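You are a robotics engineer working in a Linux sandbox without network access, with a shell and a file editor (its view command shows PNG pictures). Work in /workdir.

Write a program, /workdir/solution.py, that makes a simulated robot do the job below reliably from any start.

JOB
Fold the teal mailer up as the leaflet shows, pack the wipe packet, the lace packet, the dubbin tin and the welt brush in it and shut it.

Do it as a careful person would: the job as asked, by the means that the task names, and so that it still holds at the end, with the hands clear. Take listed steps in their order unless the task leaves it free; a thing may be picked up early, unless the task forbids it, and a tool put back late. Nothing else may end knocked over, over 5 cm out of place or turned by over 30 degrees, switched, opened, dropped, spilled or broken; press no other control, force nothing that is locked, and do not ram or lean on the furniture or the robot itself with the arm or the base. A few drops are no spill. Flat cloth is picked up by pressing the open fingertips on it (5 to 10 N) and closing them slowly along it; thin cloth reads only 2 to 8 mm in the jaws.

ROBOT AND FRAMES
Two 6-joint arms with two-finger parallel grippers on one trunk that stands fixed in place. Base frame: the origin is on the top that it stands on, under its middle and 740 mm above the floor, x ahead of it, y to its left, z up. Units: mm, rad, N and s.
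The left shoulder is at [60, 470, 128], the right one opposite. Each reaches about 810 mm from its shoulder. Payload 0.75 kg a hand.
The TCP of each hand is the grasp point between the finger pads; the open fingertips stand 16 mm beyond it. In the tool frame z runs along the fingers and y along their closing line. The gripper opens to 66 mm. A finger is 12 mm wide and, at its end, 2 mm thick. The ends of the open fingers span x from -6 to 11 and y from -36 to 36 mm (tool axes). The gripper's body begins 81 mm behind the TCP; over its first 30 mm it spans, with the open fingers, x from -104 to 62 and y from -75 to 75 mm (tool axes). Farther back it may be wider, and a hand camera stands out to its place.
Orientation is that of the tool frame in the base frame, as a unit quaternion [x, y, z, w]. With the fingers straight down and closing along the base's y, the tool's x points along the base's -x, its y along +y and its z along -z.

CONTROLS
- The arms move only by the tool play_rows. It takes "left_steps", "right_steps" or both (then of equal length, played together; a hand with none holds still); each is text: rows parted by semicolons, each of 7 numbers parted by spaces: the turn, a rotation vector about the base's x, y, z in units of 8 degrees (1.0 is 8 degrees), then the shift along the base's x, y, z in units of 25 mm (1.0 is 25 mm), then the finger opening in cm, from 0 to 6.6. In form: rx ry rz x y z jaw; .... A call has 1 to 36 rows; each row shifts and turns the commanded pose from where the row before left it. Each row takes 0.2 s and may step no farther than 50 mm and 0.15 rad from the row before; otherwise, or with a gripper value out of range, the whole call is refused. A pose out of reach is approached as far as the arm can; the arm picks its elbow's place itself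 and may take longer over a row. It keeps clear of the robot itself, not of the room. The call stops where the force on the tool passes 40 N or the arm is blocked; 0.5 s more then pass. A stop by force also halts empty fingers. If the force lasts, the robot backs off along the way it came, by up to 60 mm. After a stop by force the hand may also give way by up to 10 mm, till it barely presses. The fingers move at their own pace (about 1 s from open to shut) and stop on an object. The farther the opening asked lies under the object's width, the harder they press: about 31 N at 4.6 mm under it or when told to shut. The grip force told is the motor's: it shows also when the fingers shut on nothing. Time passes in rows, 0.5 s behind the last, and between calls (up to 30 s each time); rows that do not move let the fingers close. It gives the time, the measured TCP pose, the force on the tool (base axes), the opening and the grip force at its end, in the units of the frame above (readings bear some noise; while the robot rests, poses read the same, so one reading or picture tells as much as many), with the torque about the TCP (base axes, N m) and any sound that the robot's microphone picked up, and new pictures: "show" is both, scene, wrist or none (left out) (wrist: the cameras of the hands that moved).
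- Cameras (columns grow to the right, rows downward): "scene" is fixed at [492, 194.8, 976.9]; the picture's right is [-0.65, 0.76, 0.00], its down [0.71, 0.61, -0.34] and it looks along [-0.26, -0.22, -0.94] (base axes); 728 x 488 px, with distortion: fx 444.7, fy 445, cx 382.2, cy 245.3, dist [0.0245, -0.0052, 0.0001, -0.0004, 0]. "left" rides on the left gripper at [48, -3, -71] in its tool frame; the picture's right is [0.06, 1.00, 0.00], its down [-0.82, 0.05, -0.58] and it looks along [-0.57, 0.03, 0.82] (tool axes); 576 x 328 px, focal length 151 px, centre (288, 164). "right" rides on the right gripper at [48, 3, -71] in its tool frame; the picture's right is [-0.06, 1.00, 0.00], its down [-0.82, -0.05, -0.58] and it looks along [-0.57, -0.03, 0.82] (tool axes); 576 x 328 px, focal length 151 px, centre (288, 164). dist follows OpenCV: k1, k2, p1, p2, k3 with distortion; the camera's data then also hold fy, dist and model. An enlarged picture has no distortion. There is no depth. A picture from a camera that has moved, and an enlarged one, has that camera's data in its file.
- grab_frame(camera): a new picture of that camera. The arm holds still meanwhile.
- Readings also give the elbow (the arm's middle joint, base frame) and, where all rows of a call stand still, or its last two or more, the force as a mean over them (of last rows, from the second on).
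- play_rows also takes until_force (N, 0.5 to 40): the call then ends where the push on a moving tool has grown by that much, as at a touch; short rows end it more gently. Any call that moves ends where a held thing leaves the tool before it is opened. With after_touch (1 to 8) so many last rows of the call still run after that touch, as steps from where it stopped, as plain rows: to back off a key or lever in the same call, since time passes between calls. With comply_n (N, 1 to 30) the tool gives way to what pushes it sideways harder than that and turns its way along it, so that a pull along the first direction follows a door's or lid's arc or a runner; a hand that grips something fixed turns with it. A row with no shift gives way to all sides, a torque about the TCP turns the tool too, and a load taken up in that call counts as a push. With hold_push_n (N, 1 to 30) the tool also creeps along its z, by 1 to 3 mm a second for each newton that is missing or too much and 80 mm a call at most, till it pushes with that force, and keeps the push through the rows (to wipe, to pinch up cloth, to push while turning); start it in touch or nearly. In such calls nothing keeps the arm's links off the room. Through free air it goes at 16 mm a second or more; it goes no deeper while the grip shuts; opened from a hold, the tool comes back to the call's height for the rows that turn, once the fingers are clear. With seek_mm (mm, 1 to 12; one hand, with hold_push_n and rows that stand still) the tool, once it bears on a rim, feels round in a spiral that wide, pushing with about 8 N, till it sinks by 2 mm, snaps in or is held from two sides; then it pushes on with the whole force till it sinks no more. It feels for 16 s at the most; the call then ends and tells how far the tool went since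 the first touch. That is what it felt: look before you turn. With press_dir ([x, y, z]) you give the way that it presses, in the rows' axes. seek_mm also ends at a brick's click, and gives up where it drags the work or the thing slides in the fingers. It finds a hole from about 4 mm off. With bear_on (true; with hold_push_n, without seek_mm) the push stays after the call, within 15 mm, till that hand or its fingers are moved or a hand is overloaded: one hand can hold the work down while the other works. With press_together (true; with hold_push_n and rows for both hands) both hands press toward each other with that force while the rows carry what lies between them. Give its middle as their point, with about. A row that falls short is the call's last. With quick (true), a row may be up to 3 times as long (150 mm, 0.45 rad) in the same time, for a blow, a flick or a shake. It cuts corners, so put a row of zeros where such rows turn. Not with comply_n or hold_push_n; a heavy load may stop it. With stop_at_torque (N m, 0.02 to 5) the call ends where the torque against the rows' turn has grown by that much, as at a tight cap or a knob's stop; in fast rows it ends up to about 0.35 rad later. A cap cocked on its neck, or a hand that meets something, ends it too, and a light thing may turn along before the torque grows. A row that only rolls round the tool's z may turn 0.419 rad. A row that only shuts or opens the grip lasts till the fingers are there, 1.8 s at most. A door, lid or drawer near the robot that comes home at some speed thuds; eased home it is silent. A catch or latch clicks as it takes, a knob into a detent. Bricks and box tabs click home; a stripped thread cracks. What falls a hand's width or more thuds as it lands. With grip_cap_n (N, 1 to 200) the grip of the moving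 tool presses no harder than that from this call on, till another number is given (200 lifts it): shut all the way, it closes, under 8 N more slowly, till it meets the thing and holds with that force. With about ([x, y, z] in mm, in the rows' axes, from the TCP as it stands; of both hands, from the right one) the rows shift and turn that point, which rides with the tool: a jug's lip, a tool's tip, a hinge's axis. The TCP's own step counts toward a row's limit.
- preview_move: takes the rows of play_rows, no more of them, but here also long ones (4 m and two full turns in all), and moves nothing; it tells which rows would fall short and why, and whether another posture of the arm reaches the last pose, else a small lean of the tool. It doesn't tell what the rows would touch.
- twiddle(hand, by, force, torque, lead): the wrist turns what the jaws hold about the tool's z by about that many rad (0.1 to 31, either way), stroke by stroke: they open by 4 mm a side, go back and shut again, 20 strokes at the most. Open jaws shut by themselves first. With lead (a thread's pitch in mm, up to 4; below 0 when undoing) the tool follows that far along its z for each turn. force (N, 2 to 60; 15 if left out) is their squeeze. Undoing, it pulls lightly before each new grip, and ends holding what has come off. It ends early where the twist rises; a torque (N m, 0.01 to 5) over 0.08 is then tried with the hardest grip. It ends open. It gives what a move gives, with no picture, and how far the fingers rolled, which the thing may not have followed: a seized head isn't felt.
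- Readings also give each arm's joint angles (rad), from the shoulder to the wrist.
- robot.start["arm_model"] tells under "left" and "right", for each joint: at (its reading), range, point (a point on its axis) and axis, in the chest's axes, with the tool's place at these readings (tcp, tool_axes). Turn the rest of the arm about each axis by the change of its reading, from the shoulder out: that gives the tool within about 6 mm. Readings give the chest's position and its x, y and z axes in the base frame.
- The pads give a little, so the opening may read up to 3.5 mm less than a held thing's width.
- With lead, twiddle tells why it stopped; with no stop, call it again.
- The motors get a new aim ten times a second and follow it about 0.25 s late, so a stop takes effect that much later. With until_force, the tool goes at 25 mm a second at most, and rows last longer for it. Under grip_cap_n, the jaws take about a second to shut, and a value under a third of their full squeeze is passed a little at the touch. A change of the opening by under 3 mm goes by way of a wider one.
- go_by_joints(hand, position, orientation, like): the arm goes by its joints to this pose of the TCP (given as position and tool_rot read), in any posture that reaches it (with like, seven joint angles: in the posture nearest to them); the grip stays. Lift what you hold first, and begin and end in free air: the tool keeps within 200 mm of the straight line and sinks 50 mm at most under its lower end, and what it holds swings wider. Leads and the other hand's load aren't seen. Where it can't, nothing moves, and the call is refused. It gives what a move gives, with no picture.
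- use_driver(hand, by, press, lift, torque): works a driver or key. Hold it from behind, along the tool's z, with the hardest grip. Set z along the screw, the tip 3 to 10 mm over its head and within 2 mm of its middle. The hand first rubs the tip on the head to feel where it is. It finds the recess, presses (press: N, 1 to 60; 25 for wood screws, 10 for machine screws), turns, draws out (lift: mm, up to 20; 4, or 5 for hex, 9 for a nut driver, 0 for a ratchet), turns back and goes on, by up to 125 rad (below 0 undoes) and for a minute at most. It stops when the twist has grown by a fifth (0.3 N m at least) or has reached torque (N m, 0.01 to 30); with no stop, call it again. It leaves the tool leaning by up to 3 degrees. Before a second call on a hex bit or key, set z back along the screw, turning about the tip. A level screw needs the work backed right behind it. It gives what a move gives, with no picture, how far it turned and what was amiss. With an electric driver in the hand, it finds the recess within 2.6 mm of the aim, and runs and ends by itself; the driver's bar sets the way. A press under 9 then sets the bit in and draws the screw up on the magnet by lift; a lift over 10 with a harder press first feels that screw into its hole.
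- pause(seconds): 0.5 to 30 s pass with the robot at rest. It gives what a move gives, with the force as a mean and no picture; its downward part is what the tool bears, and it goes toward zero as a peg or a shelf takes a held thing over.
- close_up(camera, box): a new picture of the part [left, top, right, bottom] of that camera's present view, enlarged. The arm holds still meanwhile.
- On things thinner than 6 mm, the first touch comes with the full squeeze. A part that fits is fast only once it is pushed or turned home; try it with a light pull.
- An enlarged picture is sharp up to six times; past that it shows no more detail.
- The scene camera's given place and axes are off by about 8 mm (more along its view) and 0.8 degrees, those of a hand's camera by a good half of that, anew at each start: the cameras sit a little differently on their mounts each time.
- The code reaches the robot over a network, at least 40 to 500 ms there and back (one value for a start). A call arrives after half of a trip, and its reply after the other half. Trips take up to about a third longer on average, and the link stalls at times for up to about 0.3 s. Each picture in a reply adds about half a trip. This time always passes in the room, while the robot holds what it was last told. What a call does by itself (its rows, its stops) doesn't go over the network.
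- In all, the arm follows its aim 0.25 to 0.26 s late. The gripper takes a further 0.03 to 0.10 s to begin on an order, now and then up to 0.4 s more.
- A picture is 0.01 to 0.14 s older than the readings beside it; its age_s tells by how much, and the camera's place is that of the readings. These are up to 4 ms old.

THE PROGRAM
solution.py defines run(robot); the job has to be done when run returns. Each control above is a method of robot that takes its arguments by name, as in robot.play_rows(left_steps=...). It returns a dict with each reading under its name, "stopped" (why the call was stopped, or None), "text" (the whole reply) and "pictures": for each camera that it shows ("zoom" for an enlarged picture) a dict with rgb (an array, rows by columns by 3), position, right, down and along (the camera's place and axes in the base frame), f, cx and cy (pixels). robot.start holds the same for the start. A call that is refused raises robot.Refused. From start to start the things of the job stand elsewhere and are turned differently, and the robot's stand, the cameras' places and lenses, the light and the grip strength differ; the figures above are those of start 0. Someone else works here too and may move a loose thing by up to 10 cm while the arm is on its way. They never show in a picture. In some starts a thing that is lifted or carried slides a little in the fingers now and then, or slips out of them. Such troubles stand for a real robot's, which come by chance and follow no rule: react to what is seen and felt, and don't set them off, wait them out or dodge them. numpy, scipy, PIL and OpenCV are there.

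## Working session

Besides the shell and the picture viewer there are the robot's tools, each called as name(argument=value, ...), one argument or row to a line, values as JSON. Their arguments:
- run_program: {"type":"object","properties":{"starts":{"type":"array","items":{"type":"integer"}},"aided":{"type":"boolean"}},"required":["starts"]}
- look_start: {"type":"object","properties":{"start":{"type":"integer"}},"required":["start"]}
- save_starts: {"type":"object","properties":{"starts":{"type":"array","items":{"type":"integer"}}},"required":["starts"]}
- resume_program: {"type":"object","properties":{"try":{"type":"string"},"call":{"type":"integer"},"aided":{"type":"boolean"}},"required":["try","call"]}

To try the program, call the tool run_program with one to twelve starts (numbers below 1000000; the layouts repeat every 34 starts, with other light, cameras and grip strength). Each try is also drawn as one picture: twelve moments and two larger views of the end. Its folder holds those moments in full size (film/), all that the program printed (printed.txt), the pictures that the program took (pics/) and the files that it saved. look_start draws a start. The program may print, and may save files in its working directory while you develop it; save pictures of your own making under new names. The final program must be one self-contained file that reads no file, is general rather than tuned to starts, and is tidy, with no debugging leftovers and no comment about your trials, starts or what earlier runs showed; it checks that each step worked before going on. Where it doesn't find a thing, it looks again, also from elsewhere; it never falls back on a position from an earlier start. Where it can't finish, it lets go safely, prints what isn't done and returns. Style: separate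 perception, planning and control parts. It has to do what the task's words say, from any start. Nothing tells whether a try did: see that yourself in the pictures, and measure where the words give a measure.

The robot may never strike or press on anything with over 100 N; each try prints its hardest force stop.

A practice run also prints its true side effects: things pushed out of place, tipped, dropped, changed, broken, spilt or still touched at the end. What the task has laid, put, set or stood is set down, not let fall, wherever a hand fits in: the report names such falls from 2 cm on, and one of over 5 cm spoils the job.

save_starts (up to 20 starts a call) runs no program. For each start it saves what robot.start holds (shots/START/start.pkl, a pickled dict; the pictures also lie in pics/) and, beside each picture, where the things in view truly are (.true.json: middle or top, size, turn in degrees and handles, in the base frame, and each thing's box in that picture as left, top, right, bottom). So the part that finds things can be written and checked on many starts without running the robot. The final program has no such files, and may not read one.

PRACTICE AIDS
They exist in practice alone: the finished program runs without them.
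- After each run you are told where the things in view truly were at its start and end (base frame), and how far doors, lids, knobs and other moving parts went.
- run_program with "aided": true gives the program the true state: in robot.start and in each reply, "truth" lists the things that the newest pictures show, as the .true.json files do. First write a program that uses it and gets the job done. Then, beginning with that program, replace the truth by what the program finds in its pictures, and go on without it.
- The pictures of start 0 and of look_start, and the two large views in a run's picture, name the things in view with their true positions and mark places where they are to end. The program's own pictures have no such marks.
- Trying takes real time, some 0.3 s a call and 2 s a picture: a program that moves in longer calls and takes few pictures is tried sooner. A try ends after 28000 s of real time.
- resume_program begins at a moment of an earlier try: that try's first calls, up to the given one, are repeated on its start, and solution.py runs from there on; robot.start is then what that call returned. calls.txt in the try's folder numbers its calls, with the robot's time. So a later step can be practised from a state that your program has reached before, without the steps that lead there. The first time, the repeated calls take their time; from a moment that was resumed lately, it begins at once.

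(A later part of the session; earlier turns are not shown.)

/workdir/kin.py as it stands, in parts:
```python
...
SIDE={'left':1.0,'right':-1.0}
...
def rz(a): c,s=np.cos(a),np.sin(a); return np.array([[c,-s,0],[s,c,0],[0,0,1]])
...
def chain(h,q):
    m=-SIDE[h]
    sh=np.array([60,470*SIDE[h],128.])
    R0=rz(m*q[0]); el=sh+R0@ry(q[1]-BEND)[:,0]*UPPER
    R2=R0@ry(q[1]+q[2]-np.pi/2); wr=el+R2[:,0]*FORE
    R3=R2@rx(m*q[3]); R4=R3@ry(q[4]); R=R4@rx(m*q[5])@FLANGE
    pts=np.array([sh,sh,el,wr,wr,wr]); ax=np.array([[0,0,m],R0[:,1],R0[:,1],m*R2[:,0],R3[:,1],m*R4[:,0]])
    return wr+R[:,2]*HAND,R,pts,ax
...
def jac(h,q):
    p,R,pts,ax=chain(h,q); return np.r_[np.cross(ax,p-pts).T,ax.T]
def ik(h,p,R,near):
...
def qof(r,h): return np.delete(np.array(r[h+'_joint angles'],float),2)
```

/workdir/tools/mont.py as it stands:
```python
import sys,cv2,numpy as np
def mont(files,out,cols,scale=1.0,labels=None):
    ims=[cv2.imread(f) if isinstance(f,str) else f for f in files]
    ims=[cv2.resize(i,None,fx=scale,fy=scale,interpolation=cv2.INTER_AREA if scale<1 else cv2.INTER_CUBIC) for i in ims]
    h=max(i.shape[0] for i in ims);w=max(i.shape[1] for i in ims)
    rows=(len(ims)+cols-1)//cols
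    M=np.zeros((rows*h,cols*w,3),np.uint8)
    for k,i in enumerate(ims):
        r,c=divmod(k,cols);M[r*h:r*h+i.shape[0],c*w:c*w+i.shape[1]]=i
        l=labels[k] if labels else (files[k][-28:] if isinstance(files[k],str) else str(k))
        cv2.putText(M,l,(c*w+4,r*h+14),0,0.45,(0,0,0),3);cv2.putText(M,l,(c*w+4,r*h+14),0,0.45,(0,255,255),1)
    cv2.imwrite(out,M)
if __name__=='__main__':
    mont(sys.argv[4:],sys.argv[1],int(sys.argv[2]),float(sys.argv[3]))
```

```bash
cd /workdir; cat > tools/fric.py <<'E'
import sys; sys.path.insert(0,'.')
from kin import *
import pickle
np.set_printoptions(precision=1,suppress=True,linewidth=200)
log=pickle.load(open(sys.argv[1],'rb'))
for h in SIDE:
    E=[];D=[];prev=None;Q=[]
    for cmd,r in log:
        q=qof(r,h); qc=ik(h,*cmd[h],q); qm=ik(h,np.array(r[h+'_position']),Rot.from_quat(r[h+'_tool_rot']).as_matrix(),q)
        if prev is not None: E.append(q-qc);D.append(qc-prev);Q.append(q)
        prev=qc
    E=np.array(E)*1000;D=np.array(D)*1000
    if h=='left':
        for i in range(28): print(D[i],E[i])
    for j in range(6):
        up=D[:,j]>20;dn=D[:,j]<-20
        print(h,j,'up %.1f+-%.1f dn %.1f+-%.1f'%(E[up,j].mean(),E[up,j].std(),E[dn,j].mean(),E[dn,j].std()))
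E
python3 tools/fric.py runs/007_start4/log.pkl; python3 tools/mont.py view/m.png 3 0.85 runs/007_start4/pics/0{03,04,05,06,07,08,09,10}_zoom.png
```

```text
[ 35.1   9.3   3.9 -34.2  16.3  48. ] [  6.9 -28.9   3.5 -11.7  11.   13.1]
[ 185.7    0.6   22.1 -145.7  109.   341.9] [  8.2 -32.5   0.4  -1.   15.    1.2]
[ 34.2 -23.9  33.6 -80.6 -15.7 110.1] [  6.  -19.6  -1.2   9.6  21.7 -14.9]
[ -49.8   -7.7  -25.5  111.4  -37.  -159.4] [ 13.8 -18.9  17.3  -8.8  20.6   6.5]
[110.9  38.  -38.5 -51.8  58.2 163.2] [ 12.9 -31.9  16.9  -9.   18.4  15.3]
[0. 0. 0. 0. 0. 0.] [ 13.9 -30.9  16.9 -15.   19.4  20.3]
[-458.5  210.4 -449.5 1247.9  369.   113.6] [ 19.4 -12.3  -4.6 -49.9  19.4  47.6]
[  0.4   6.8 -28.8   1.9  14.8  48.7] [ 19.  -14.2   1.2 -44.8   9.6  48. ]
[ -8.  -50.9  46.7 -17.8 -13.7   7.6] [ 18.    0.7 -15.5 -39.   19.3  43.4]
[  2.2  28.1 -21.4 -29.8  -8.1  -5.9] [ 17.8 -13.4  -1.1 -40.2  19.3  49.2]
[-14.3   4.4  42.5  84.7 -21.2 -66.8] [ 21.1 -17.8 -12.6 -48.9  15.5  54.1]
[ 17.8 -71.7 110.6  34.7 -71.4 -49.7] [ 12.3  -1.1 -21.3 -56.6  25.9  63.7]
[0. 0. 0. 0. 0. 0.] [ 12.3  -2.1 -21.3 -56.6  25.9  63.7]
[ -85.5 -218.4  299.2 -304.7 -389.6 -750.6] [ 29.8 -15.7  -8.5 -83.8  19.5 105.4]
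[ 21.3 -17.5  25.5  87.3 -32.4 -57.9] [ 17.5 -21.2  -3.9 -66.1  14.9  69.2]
[  92.2   16.9 -130.6 -302.1  112.5  330. ] [ 12.3 -21.1   7.6 -44.   11.3  51.2]
[ -28.5    5.9    5.6   91.6  -21.1 -129.1] [ 21.8 -21.    2.1 -58.6  18.4  65.3]
[ -30.5   18.7   13.9  163.6  -33.4 -181.3] [ 24.3 -24.8  -4.9 -75.2  10.9  80.6]
[  67.5   35.2  -52.5 -105.7  -37.1  140.8] [-31.2 -49.   45.7  16.5  37.9 -32.2]
[0. 0. 0. 0. 0. 0.] [-31.2 -47.   44.7  16.5  37.9 -32.2]
[-433.8  559.3 -440.9  480.8  566.4  -72.9] [-30.3 -20.3  41.6 -19.3  19.5 -27.3]
[ 16.8   0.4 -30.9 -10.1  32.9  51.9] [-36.1 -17.7  43.5 -11.2  16.6 -27.2]
[  6.4  43.9 -23.3   8.  -49.3  22.8] [-32.5 -19.6  39.7 -19.2  25.9 -22. ]
[-13.8   9.6   5.   46.7  20.4 -94.5] [-28.7 -16.2  34.8 -20.   20.5 -12.5]
[ 17.2   8.6  -2.4 -21.6  15.3  46.2] [-33.9 -17.9  36.2 -12.3  17.1 -22.7]
[  57.3  -65.5  149.6   18.4 -118.4  -36.5] [-35.3  -1.3  27.5 -18.7  26.5 -17.3]
[0. 0. 0. 0. 0. 0.] [-35.3  -3.3  29.5 -16.7  24.5 -17.3]
[  182.2  -203.9   -95.6  -265.7   113.9 -1022.3] [-22.5 -16.4  51.1 -10.    8.6  -0. ]
left 0 up -19.7+-18.5 dn -14.4+-24.6
left 1 up -32.7+-8.2 dn -16.0+-8.5
left 2 up 22.7+-19.9 dn 42.6+-20.8
left 3 up -34.6+-26.8 dn -6.2+-21.1
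left 4 up 5.1+-15.9 dn 18.5+-12.6
left 5 up -4.9+-20.0 dn 20.0+-34.2
right 0 up -15.1+-31.4 dn -4.5+-29.7
right 1 up -31.1+-26.7 dn -20.1+-30.0
right 2 up -74.9+-38.6 dn -63.4+-29.4
right 3 up -152.0+-144.8 dn -57.5+-137.5
right 4 up 101.6+-55.2 dn 108.8+-58.7
right 5 up 22.0+-135.4 dn 83.5+-142.2
```

View /workdir/view/m.png

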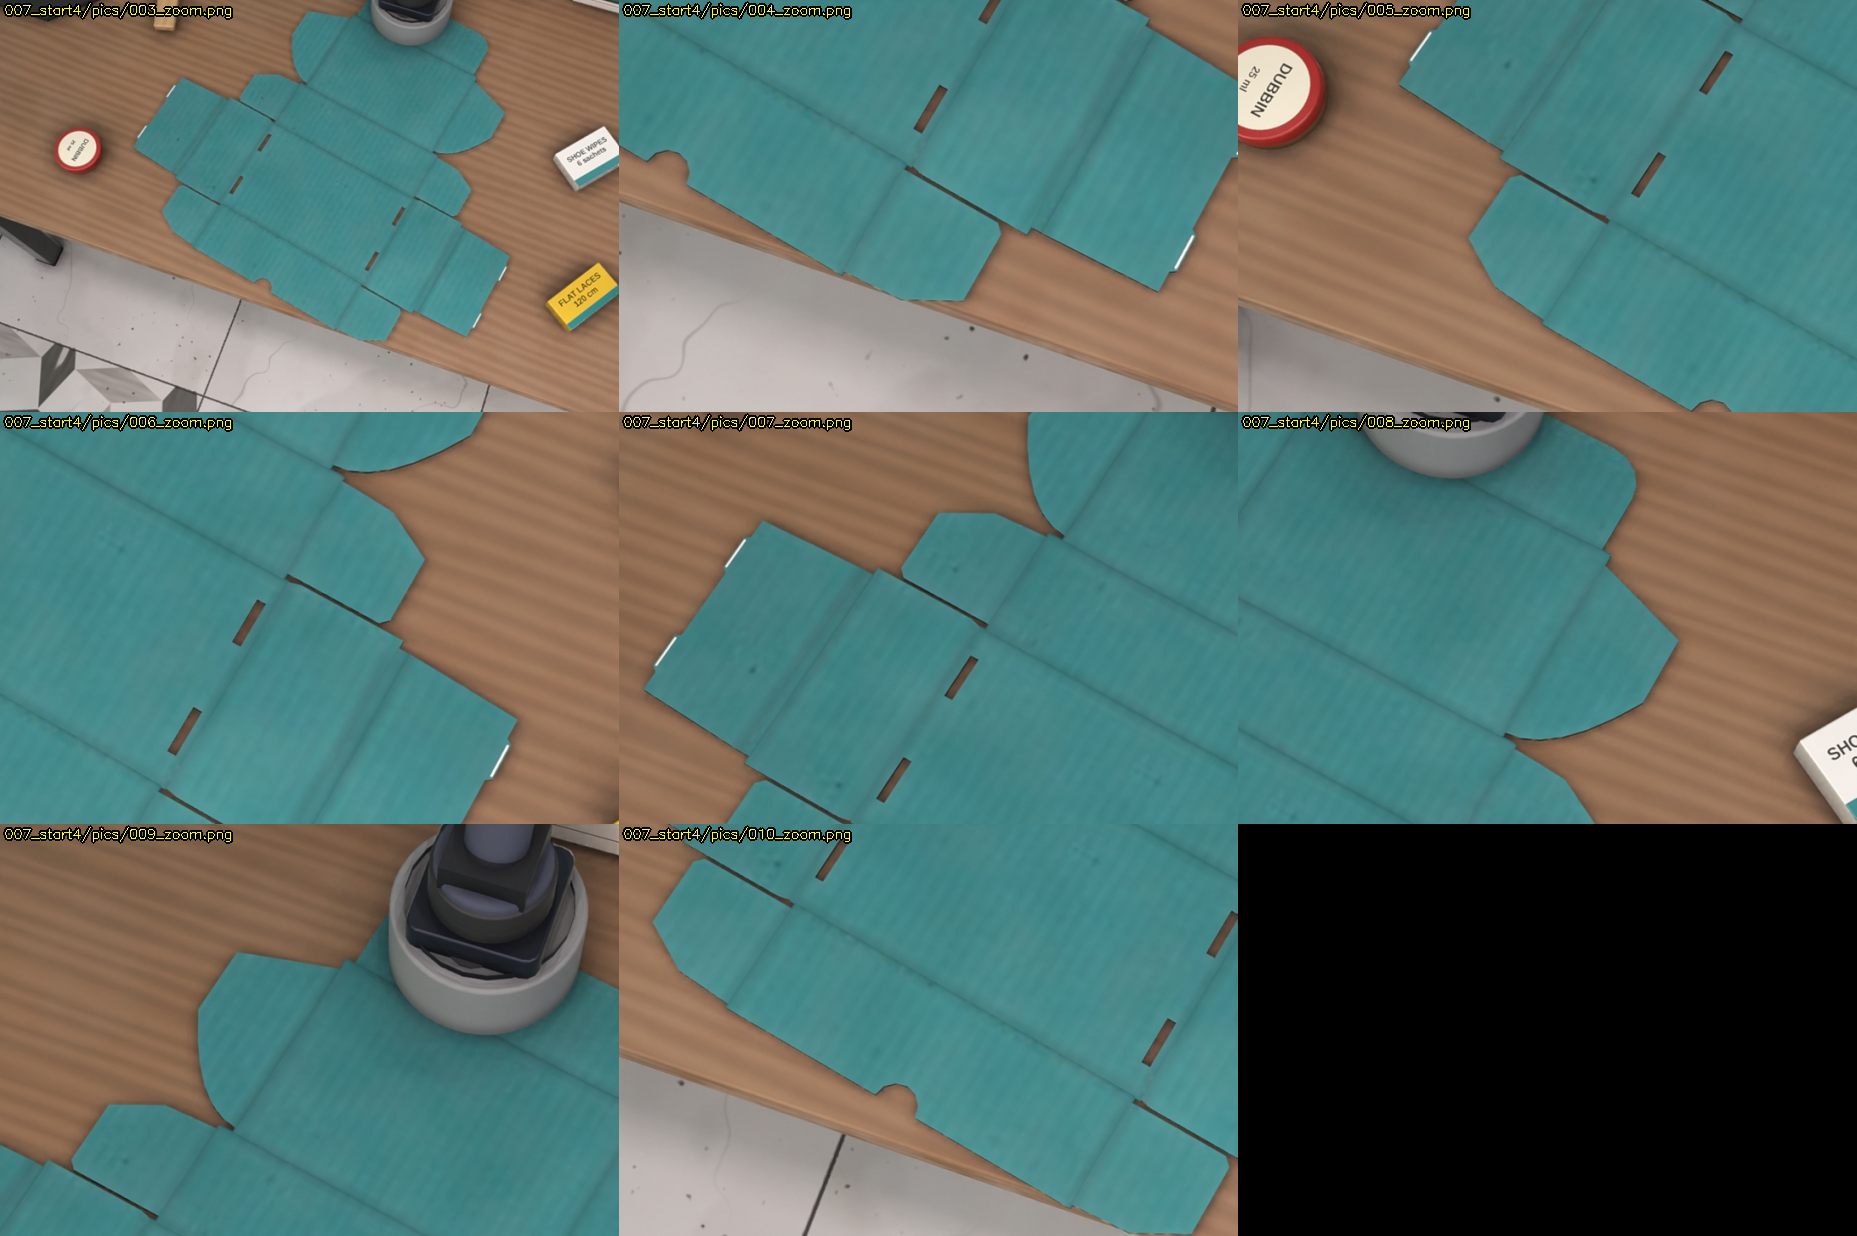

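```bash
cd /workdir; python3 - <<'E'
import pickle,numpy as np
np.set_printoptions(precision=1,suppress=True,linewidth=200)
log=pickle.load(open('runs/007_start4/log.pkl','rb'))
std=set(log[0][1].keys())
for i,(cmd,r) in enumerate(log):
    ex={k:r[k] for k in r if k not in std and 'allow' not in k}
    if i<36 or ex or r['stopped']: print(i,r['time_s'],*[np.array(r[h+'_position'])-cmd[h][0] for h in cmd],r['stopped'] or '',ex or '')
print(log[0][1]['text'][-400:])
E
```

```text
0 6.3 [-0.7  1.4  7. ] [-1.  -1.5  4.4]  
1 7.4 [-0.6  0.4  6.4] [-3.6 -0.4  2.3]  
2 8.4 [-0.3  0.5  7.5] [-0.2  1.1 -1.9]  
3 9.4 [0.2 2.2 4.3] [ 0.2 -0.6 -0.3]  
4 10.2 [-2.7  6.6 -1.3] [-4.5 -0.7  1. ]  
5 11.4 [-1.6  6.2  2.6] [-0.2 -0.5 -1.1]  
6 12.4 [-1.5  5.9  2.7] [-0.3 -0.6 -1.2]  {'left_mean force': [0.21, 2.29, -0.13], 'right_mean force': [2.82, 1.21, -0.42]}
7 15.7 [-3.4  4.   1.8] [-0.1 -1.3  5.7]  
8 16.7 [-3.4  3.8  1.1] [-1.2 -0.9  4.6]  
9 18.6 [-1.8 -0.   1.6] [-0.4 -4.8 -1.7]  
10 19.4 [-4.3  4.3  1.3] [-0.2 -3.4  2.1]  
11 20.4 [-2.3  1.2  5.7] [-1.3 -4.6  1.2]  
12 22.1 [0.5 1.8 2.8] [-2.5 -4.1 -2.3]  
13 23.1 [0.3 1.9 2.7] [-2.6 -3.9 -2. ]  {'left_mean force': [2.18, -2.32, 0.48], 'right_mean force': [0.16, 0.51, -2.45]}
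14 25.4 [-2.1 -0.3  4.1] [-3.9 -2.3  0.1]  
15 27.4 [-1.6  0.9  4.4] [-1.3  0.3  4.3]  
16 28.9 [-2.   4.1  1.6] [ 0.5 -1.1  5.3]  
17 29.8 [-3.3  2.3  3.6] [ 0.8 -1.6  3.5]  
18 30.9 [-1.5  0.5  6.6] [ 2.5 -1.7  1.8]  
19 31.8 [-6.1 18.9 -6.8] [ 5.3 -4.7 26.1]  {'right hand out of reach, approached as far as the arm can': 'row 1 (row 1: joint 6 at its end (1 is at the shoulder); short by 7.0 mm and 0.017 rad)'}
20 32.8 [-5.8 18.7 -6.5] [ 5.3 -4.8 26. ]  {'left_mean force': [-1.05, 1.92, -0.29], 'right_mean force': [0.39, 0.38, 0.79]}
21 35.3 [-7.9 17.4 -5. ] [ 3.8 -4.8 26.1]  
22 36.6 [-5.9 18.2 -6.1] [ 4.7 -2.7 23. ]  
23 37.4 [-6.9 18.6 -4.6] [ 2.8 -4.1 23.7]  
24 38.3 [-5.8 16.3 -4.3] [ 3.2 -4.5 26.5]  
25 39.4 [-4.  16.9 -3.2] [ 3.  -3.1 26.4]  
26 40.4 [-3.3 16.8 -6.6] [ 4.1 -5.  26.5]  
27 41.5 [-3.6 16.9 -6.8] [ 4.3 -4.9 26.6]  {'left_mean force': [3.11, -1.98, -1.25], 'right_mean force': [-2.32, -2.23, -0.79]}
28 45.7 [ -5.3  17.4 -11.2] [ 5.3 -3.1 22.2]  
29 46.8 [-2.5 12.8 -6.7] [ 2.8 -5.  23.3]  
30 47.6 [-5.8 16.9 -5.5] [ 6.2 -1.6 24.2]  
31 48.5 [-7.  16.9 -7.9] [ 4.8 -5.1 18.7]  
32 49.4 [-5.6 16.8 -6.7] [ 3.6 -4.7 20.3]  
33 50.6 [-3.8 13.1 -7. ] [ 4.4 -6.3 22.4]  
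34 51.7 [-3.7 13.3 -7. ] [ 4.6 -6.1 22.6]  {'left_mean force': [2.53, -2.64, 0.51], 'right_mean force': [-1.1, -2.16, -0.72]}
35 54.7 [-2.8 13.  -0.4] [ 4.5 -3.4 27.1]  
41 61.9 [-6.2 12.7  4.1] [ 2.6 -4.7 21.7]  {'left_mean force': [-5.2, 3.38, 17.14], 'right_mean force': [-0.16, 0.82, -1.62]}
48 71.0 [ -5.2  17.7 -10.7] [ 2.3 -4.6 23.2]  {'left_mean force': [0.36, -0.02, -2.57], 'right_mean force': [-2.26, -1.35, -0.36]}
55 79.8 [-4.4 14.7 -4.4] [ 5.6 -3.9 27.6]  {'left_mean force': [2.19, -2.63, 0.12], 'right_mean force': [0.27, -0.64, 1.3]}
62 91.0 [-3.6 13.9  0.3] [ 5.5 -2.7 26.5]  {'left_mean force': [0.78, 0.31, 1.27], 'right_mean force': [1.43, 0.61, -0.13]}
69 102.0 [ -5.4  11.3 -10.8] [ 7.1 -2.6 19.9]  {'left_mean force': [2.83, -3.17, -0.76], 'right_mean force': [1.86, 3.22, -0.01]}
76 112.1 [-7.5 15.8 -4.7] [ 5.2 -3.7 26.8]  {'left_mean force': [-2.68, 2.07, 0.26], 'right_mean force': [1.73, 1.87, 0.78]}
83 121.9 [-5.5 14.2 -5.9] [ 2.9 -5.7 21.9]  {'left_mean force': [-2.12, 1.38, -1.13], 'right_mean force': [0.15, 0.2, -2.18]}
90 131.1 [-5.3 12.1 -7.1] [ 3.6 -1.7 24.4]  {'left_mean force': [2.9, -1.8, -0.46], 'right_mean force': [1.32, 2.03, 0.11]}
97 143.1 [-1.8 12.7 -6.8] [ 0.5 -4.4 23.3]  {'left_mean force': [1.69, -3.02, -0.24], 'right_mean force': [-2.21, -0.99, -0.21]}
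: [-0.02, 0.03, 0.03]
right_gripper_width: 65.9
right_grasp_force: 0.1
right_joint angles: [0.492, 0.033, 0.0, 2.082, 0.927, 1.04, 0.227]
right_elbow: [121.4, -436.8, 427.1]
left joints allow a turn about the tool's z of: [4.712, -1.396]
right joints allow a turn about the tool's z of: [2.793, -3.142]
chest position: [0.0, 0.0, 127.9]
chest axes: [[1.0, 0.0, 0.0], [0.0, 1.0, 0.0], [0.0, 0.0, 1.0]]
```

```bash
cd /workdir; cat > tools/fric.py <<'E'
import sys; sys.path.insert(0,'.')
from kin import *
import pickle
from scipy.optimize import least_squares
np.set_printoptions(precision=1,suppress=True,linewidth=200)
log=pickle.load(open(sys.argv[1],'rb'))[19:]
for h in SIDE:
    QM=np.array([ik(h,np.array(r[h+'_position']),Rot.from_quat(r[h+'_tool_rot']).as_matrix(),qof(r,h)) for c,r in log])
    def res(x,show=False):
        out=[];prev=None
        for i,(cmd,r) in enumerate(log):
            p=cmd[h][0]+x[:3];R=cmd[h][1]@Rot.from_rotvec(x[3:6]/1000).as_matrix()
            if prev is not None:
                q=QM[i-1].copy()
                dr=Rot.from_matrix(R@prev[1].T).as_rotvec()
                n=6 if i%7==2 else 1
                for t in np.arange(1,n+1)/n:
                    qc=ik(h,prev[0]+(p-prev[0])*t,Rot.from_rotvec(dr*t).as_matrix()@prev[1],q)
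                    if qc is None: continue
                    _,_,pts,ax=chain(h,qc)
                    J=jac(h,qc)
                    g=np.array([0,J[2,1]*x[12],J[2,2]*x[13],J[2,3]*x[14],J[2,4]*x[15],0])/1e6
                    qc=qc+g
                    q=np.clip(q,qc-abs(x[6:12])/1000,qc+abs(x[6:12])/1000)
                out.append((QM[i]-q)*1000)
                if show and i<30: print((QM[i]-QM[i-1])*1000,(QM[i]-qc)*1000,out[-1])
            prev=(p,R)
        return np.ravel(out)
    x0=np.r_[np.array(log[5][1][h+'_position'])-log[5][0][h][0],0,0,0,[4,6,6,6,6,6],0,0,0,0]
    s=least_squares(res,x0,loss='soft_l1',max_nfev=15)
    print(h,s.x,np.median(np.abs(res(s.x).reshape(-1,6)),0),res(s.x,h=='left').reshape(-1,6).std(0))
E
python3 tools/fric.py runs/007_start4/log.pkl
```

```text
[-0.6  0.8 -1.6  0.3  1.  -0.7] [ -8.6 -11.1   8.1   8.6   6.3 -14. ] [-4.7 -1.2 -0.5  2.8  2.5 -9.5]
[-430.6  586.1 -442.3  441.6  545.5  -63.2] [ -1.3 -10.2  10.   -8.    0.1 -10.8] [-5.3 -0.3  1.4 -2.1  4.  -6.2]
[  9.6   4.3 -28.7   1.3  30.5  47.6] [ -9.3  -6.   11.3   2.7  -2.2 -14.8] [ -5.3   3.9   2.7   1.3   1.7 -10.2]
[ 10.   41.6 -27.9  -2.4 -40.   32.2] [-6.2 -9.1  5.7 -9.   8.1 -5. ] [-2.3  0.8 -2.9 -3.2  4.2 -0.4]
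[ -9.6  12.7   0.1  46.7  15.1 -88.4] [-2.  -6.2  1.4 -6.9  2.7 -0.2] [-6.   3.7  0.1 -1.   6.5 -4.8]
[ 13.1   5.3   0.3 -15.8   9.4  40.2] [-6.6 -9.2  3.4 -1.4 -2.3 -5.7] [-2.6  0.7  0.3 -7.3  1.5 -1.2]
[  54.5  -48.9  139.3   13.1 -108.4  -33.8] [-8.1 10.  -7.5 -6.   6.9 -3.8] [-4.1  0.1  1.2 -0.2  3.  -8.4]
[ 0.2 -0.4  1.4  0.6 -0.9 -0.7] [-7.9  9.6 -6.1 -5.5  6.  -4.5] [-3.9 -0.3  1.4  0.4  2.2 -0.7]
[  194.3  -218.5   -71.5  -257.     97.3 -1005.9] [-5.   8.3  8.6  0.3 -0.1  4.9] [-1.  -1.6 -0.  -5.6  3.7  0.4]
[  3.1 -39.4   5.5  20.   17.   -6.6] [ 2.2 10.4 -7.8 -3.9 -3.7 -0.6] [ 3.1  0.5  0.8  2.   0.2 -5.2]
[ 16.   16.7 -64.4 -34.9  40.5  54.1] [ -0.8 -13.7  14.   -1.2  -8.6   5.9] [ 3.1 -3.8  5.4 -7.  -4.7 10.5]
[ 56.2   1.   -6.  -87.9  -6.6  99.7] [-5.4 -3.8 11.9 12.2  2.5 -5.9] [-1.5  1.   3.3  6.4 -1.3 -1.3]
[ 51.5  -0.9 -39.3 -64.4   4.7 100.6] [ -4.7  -9.9  13.9   8.   -6.6 -10.9] [-0.8 -0.9  5.2  2.1 -2.8 -6.3]
[ -9.4 -17.7  48.2  -7.5 -14.3  28.5] [ 1.5 10.1 -7.5 -0.   3.3 -5.9] [-2.4  0.2  1.2 -5.9 -0.6 -1.4]
[-0.6 -0.4  0.4 -0.1 -0.1  1.5] [ 0.9  9.6 -7.  -0.1  3.1 -4.5] [-0.6 -0.3  0.4 -0.1 -0.1  0.1]
[-505.3   -6.4  486.1  726.5 -142.1 -664.4] [  2.9  -2.2 -10.   -4.5  -0.8   2.7] [-1.1  7.7 -1.3  1.4  3.1 -1.9]
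[-36.6  38.4 -17.  -12.8  14.5 -21.7] [ 3.4 -7.5 10.1  7.2 -5.5  1.6] [-0.5  2.4  1.5  1.4 -1.7 -2.9]
[ -9.2   1.1 -34.3 -43.9   7.9  17.7] [ 1.8 -6.5  9.   4.  -4.  -4.7] [-2.2  1.1  0.4 -1.9 -0.2 -0.1]
[-19.6  16.2   1.2  47.   -1.4 -33.5] [  4.1  -8.2  -3.8 -11.6   1.1  11.8] [ 0.2  1.7  1.2 -5.7 -1.4  7.3]
[ -76.3   -8.6   98.5   83.5  -20.1 -164. ] [ 3.1  8.  -8.9 -9.2  3.4  9.1] [-0.8 -1.9 -0.3 -3.4 -0.5  4.5]
[ 45.8 101.4 -76.8  77.4 -25.5   5.7] [ -4.1 -24.7   8.   12.5  11.5  17.3] [ -0.2 -14.8  -0.6  18.4   7.7  12.7]
[ 0.5  3.  -3.1 -0.6  1.4  1.5] [ -3.6 -21.7   5.   11.9  12.9  18.8] [  0.4 -11.8  -3.1   6.1   9.1  14.3]
[  553.8  -216.9  -373.9 -1037.7    64.   2186.4] [ -2.5 -14.8  12.4   4.   -3.1  -3.8] [ 1.4 -4.8  3.8 -1.9  0.8  0.8]
[ 12.3  22.3  -3.5 -32.6 -71.3  50.7] [ -4.8 -13.5   3.9   2.4   2.8  -2.3] [-0.8 -3.6 -3.5 -3.4 -1.1  2.2]
[-47.6  10.1   9.8  -3.7 -30.4  -1.5] [  4.8 -14.   -4.    1.6   2.4   1.1] [ 0.8 -4.1  4.6 -3.7 -1.5 -1.5]
[ -0.6   8.7  18.9  17.2 -54.3  -2. ] [  3.1 -11.5  -6.9 -12.3   4.1   5.7] [-0.6 -1.6  1.7 -6.5  0.2  1.1]
[ 27.2 -49.4  88.   89.4 -91.8 -21. ] [-5.8  4.6 -6.7 -1.3  5.8  4.4] [-1.9 -5.3  1.9  4.5  1.9 -0.2]
[ 122.   -11.7  -28.  -124.4   82.2  202.4] [-6.   4.2  9.9  6.2 -1.8 -5.7] [-2.  -5.7  1.2  0.3  2.  -1.2]
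[-0.4  0.1 -1.6  0.1  1.5 -0.3] [-6.3  4.3  8.3  6.3 -0.4 -6.1] [-2.4  0.1 -0.3  0.4  1.5 -1.5]
left [ -3.3  13.1   0.9  -7.6  -5.7  -6.1   3.9   9.9   8.6   5.8   3.9   4.6 -35.6 -22.9 -25.4 -10.5] [1.6 1.8 1.2 1.9 2.1 2.9] [2.9 3.6 2.5 4.5 3.6 5.2]
right [  5.7  -2.6  29.7  53.    5.7 -48.9  -3.8   7.4   7.2   4.2   4.2   2.4 -27.  -24.8 -25.4   4.6] [1.5 1.7 1.6 2.1 1.7 3.2] [3.4 3.8 2.3 4.3 3.5 6.2]
```

```bash
cd /workdir
cat > tools/rect.py <<'E'
import sys; sys.path.insert(0,'.')
from kin import *
import cv2,json
from scipy.optimize import least_squares
def load(f):
    c=json.load(open(f[:-4]+'.json'));c={k:np.array(v) if isinstance(v,list) else v for k,v in c.items()};c['rgb']=cv2.imread(f)[:,:,::-1];return c
if __name__=='__main__':
    S=3
    Y,X=np.meshgrid(np.arange(-240*S,240*S)/S,np.arange(-300*S,135*S)/S)
    P=np.stack([X,Y,0*X+3],-1)@rz(np.radians(-11)).T+[276,-26,0]
    out=np.zeros(X.shape+(3,),np.uint8)
    for k in range(3,11):
        c=load(f'runs/007_start4/pics/{k:03d}_zoom.png');d=P-c['position'];z=d@c['along']
        u=(c['cx']+c['f']*(d@c['right'])/z).astype('f4');v=(c['cy']+c['f']*(d@c['down'])/z).astype('f4')
        m=(u>1)&(v>1)&(u<726)&(v<483);out[m]=cv2.remap(c['rgb'],u,v,1)[m]
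    cv2.imwrite('view/rect.png',out[:,:,::-1])
E
python3 tools/rect.py
```

```text
(no output)
```

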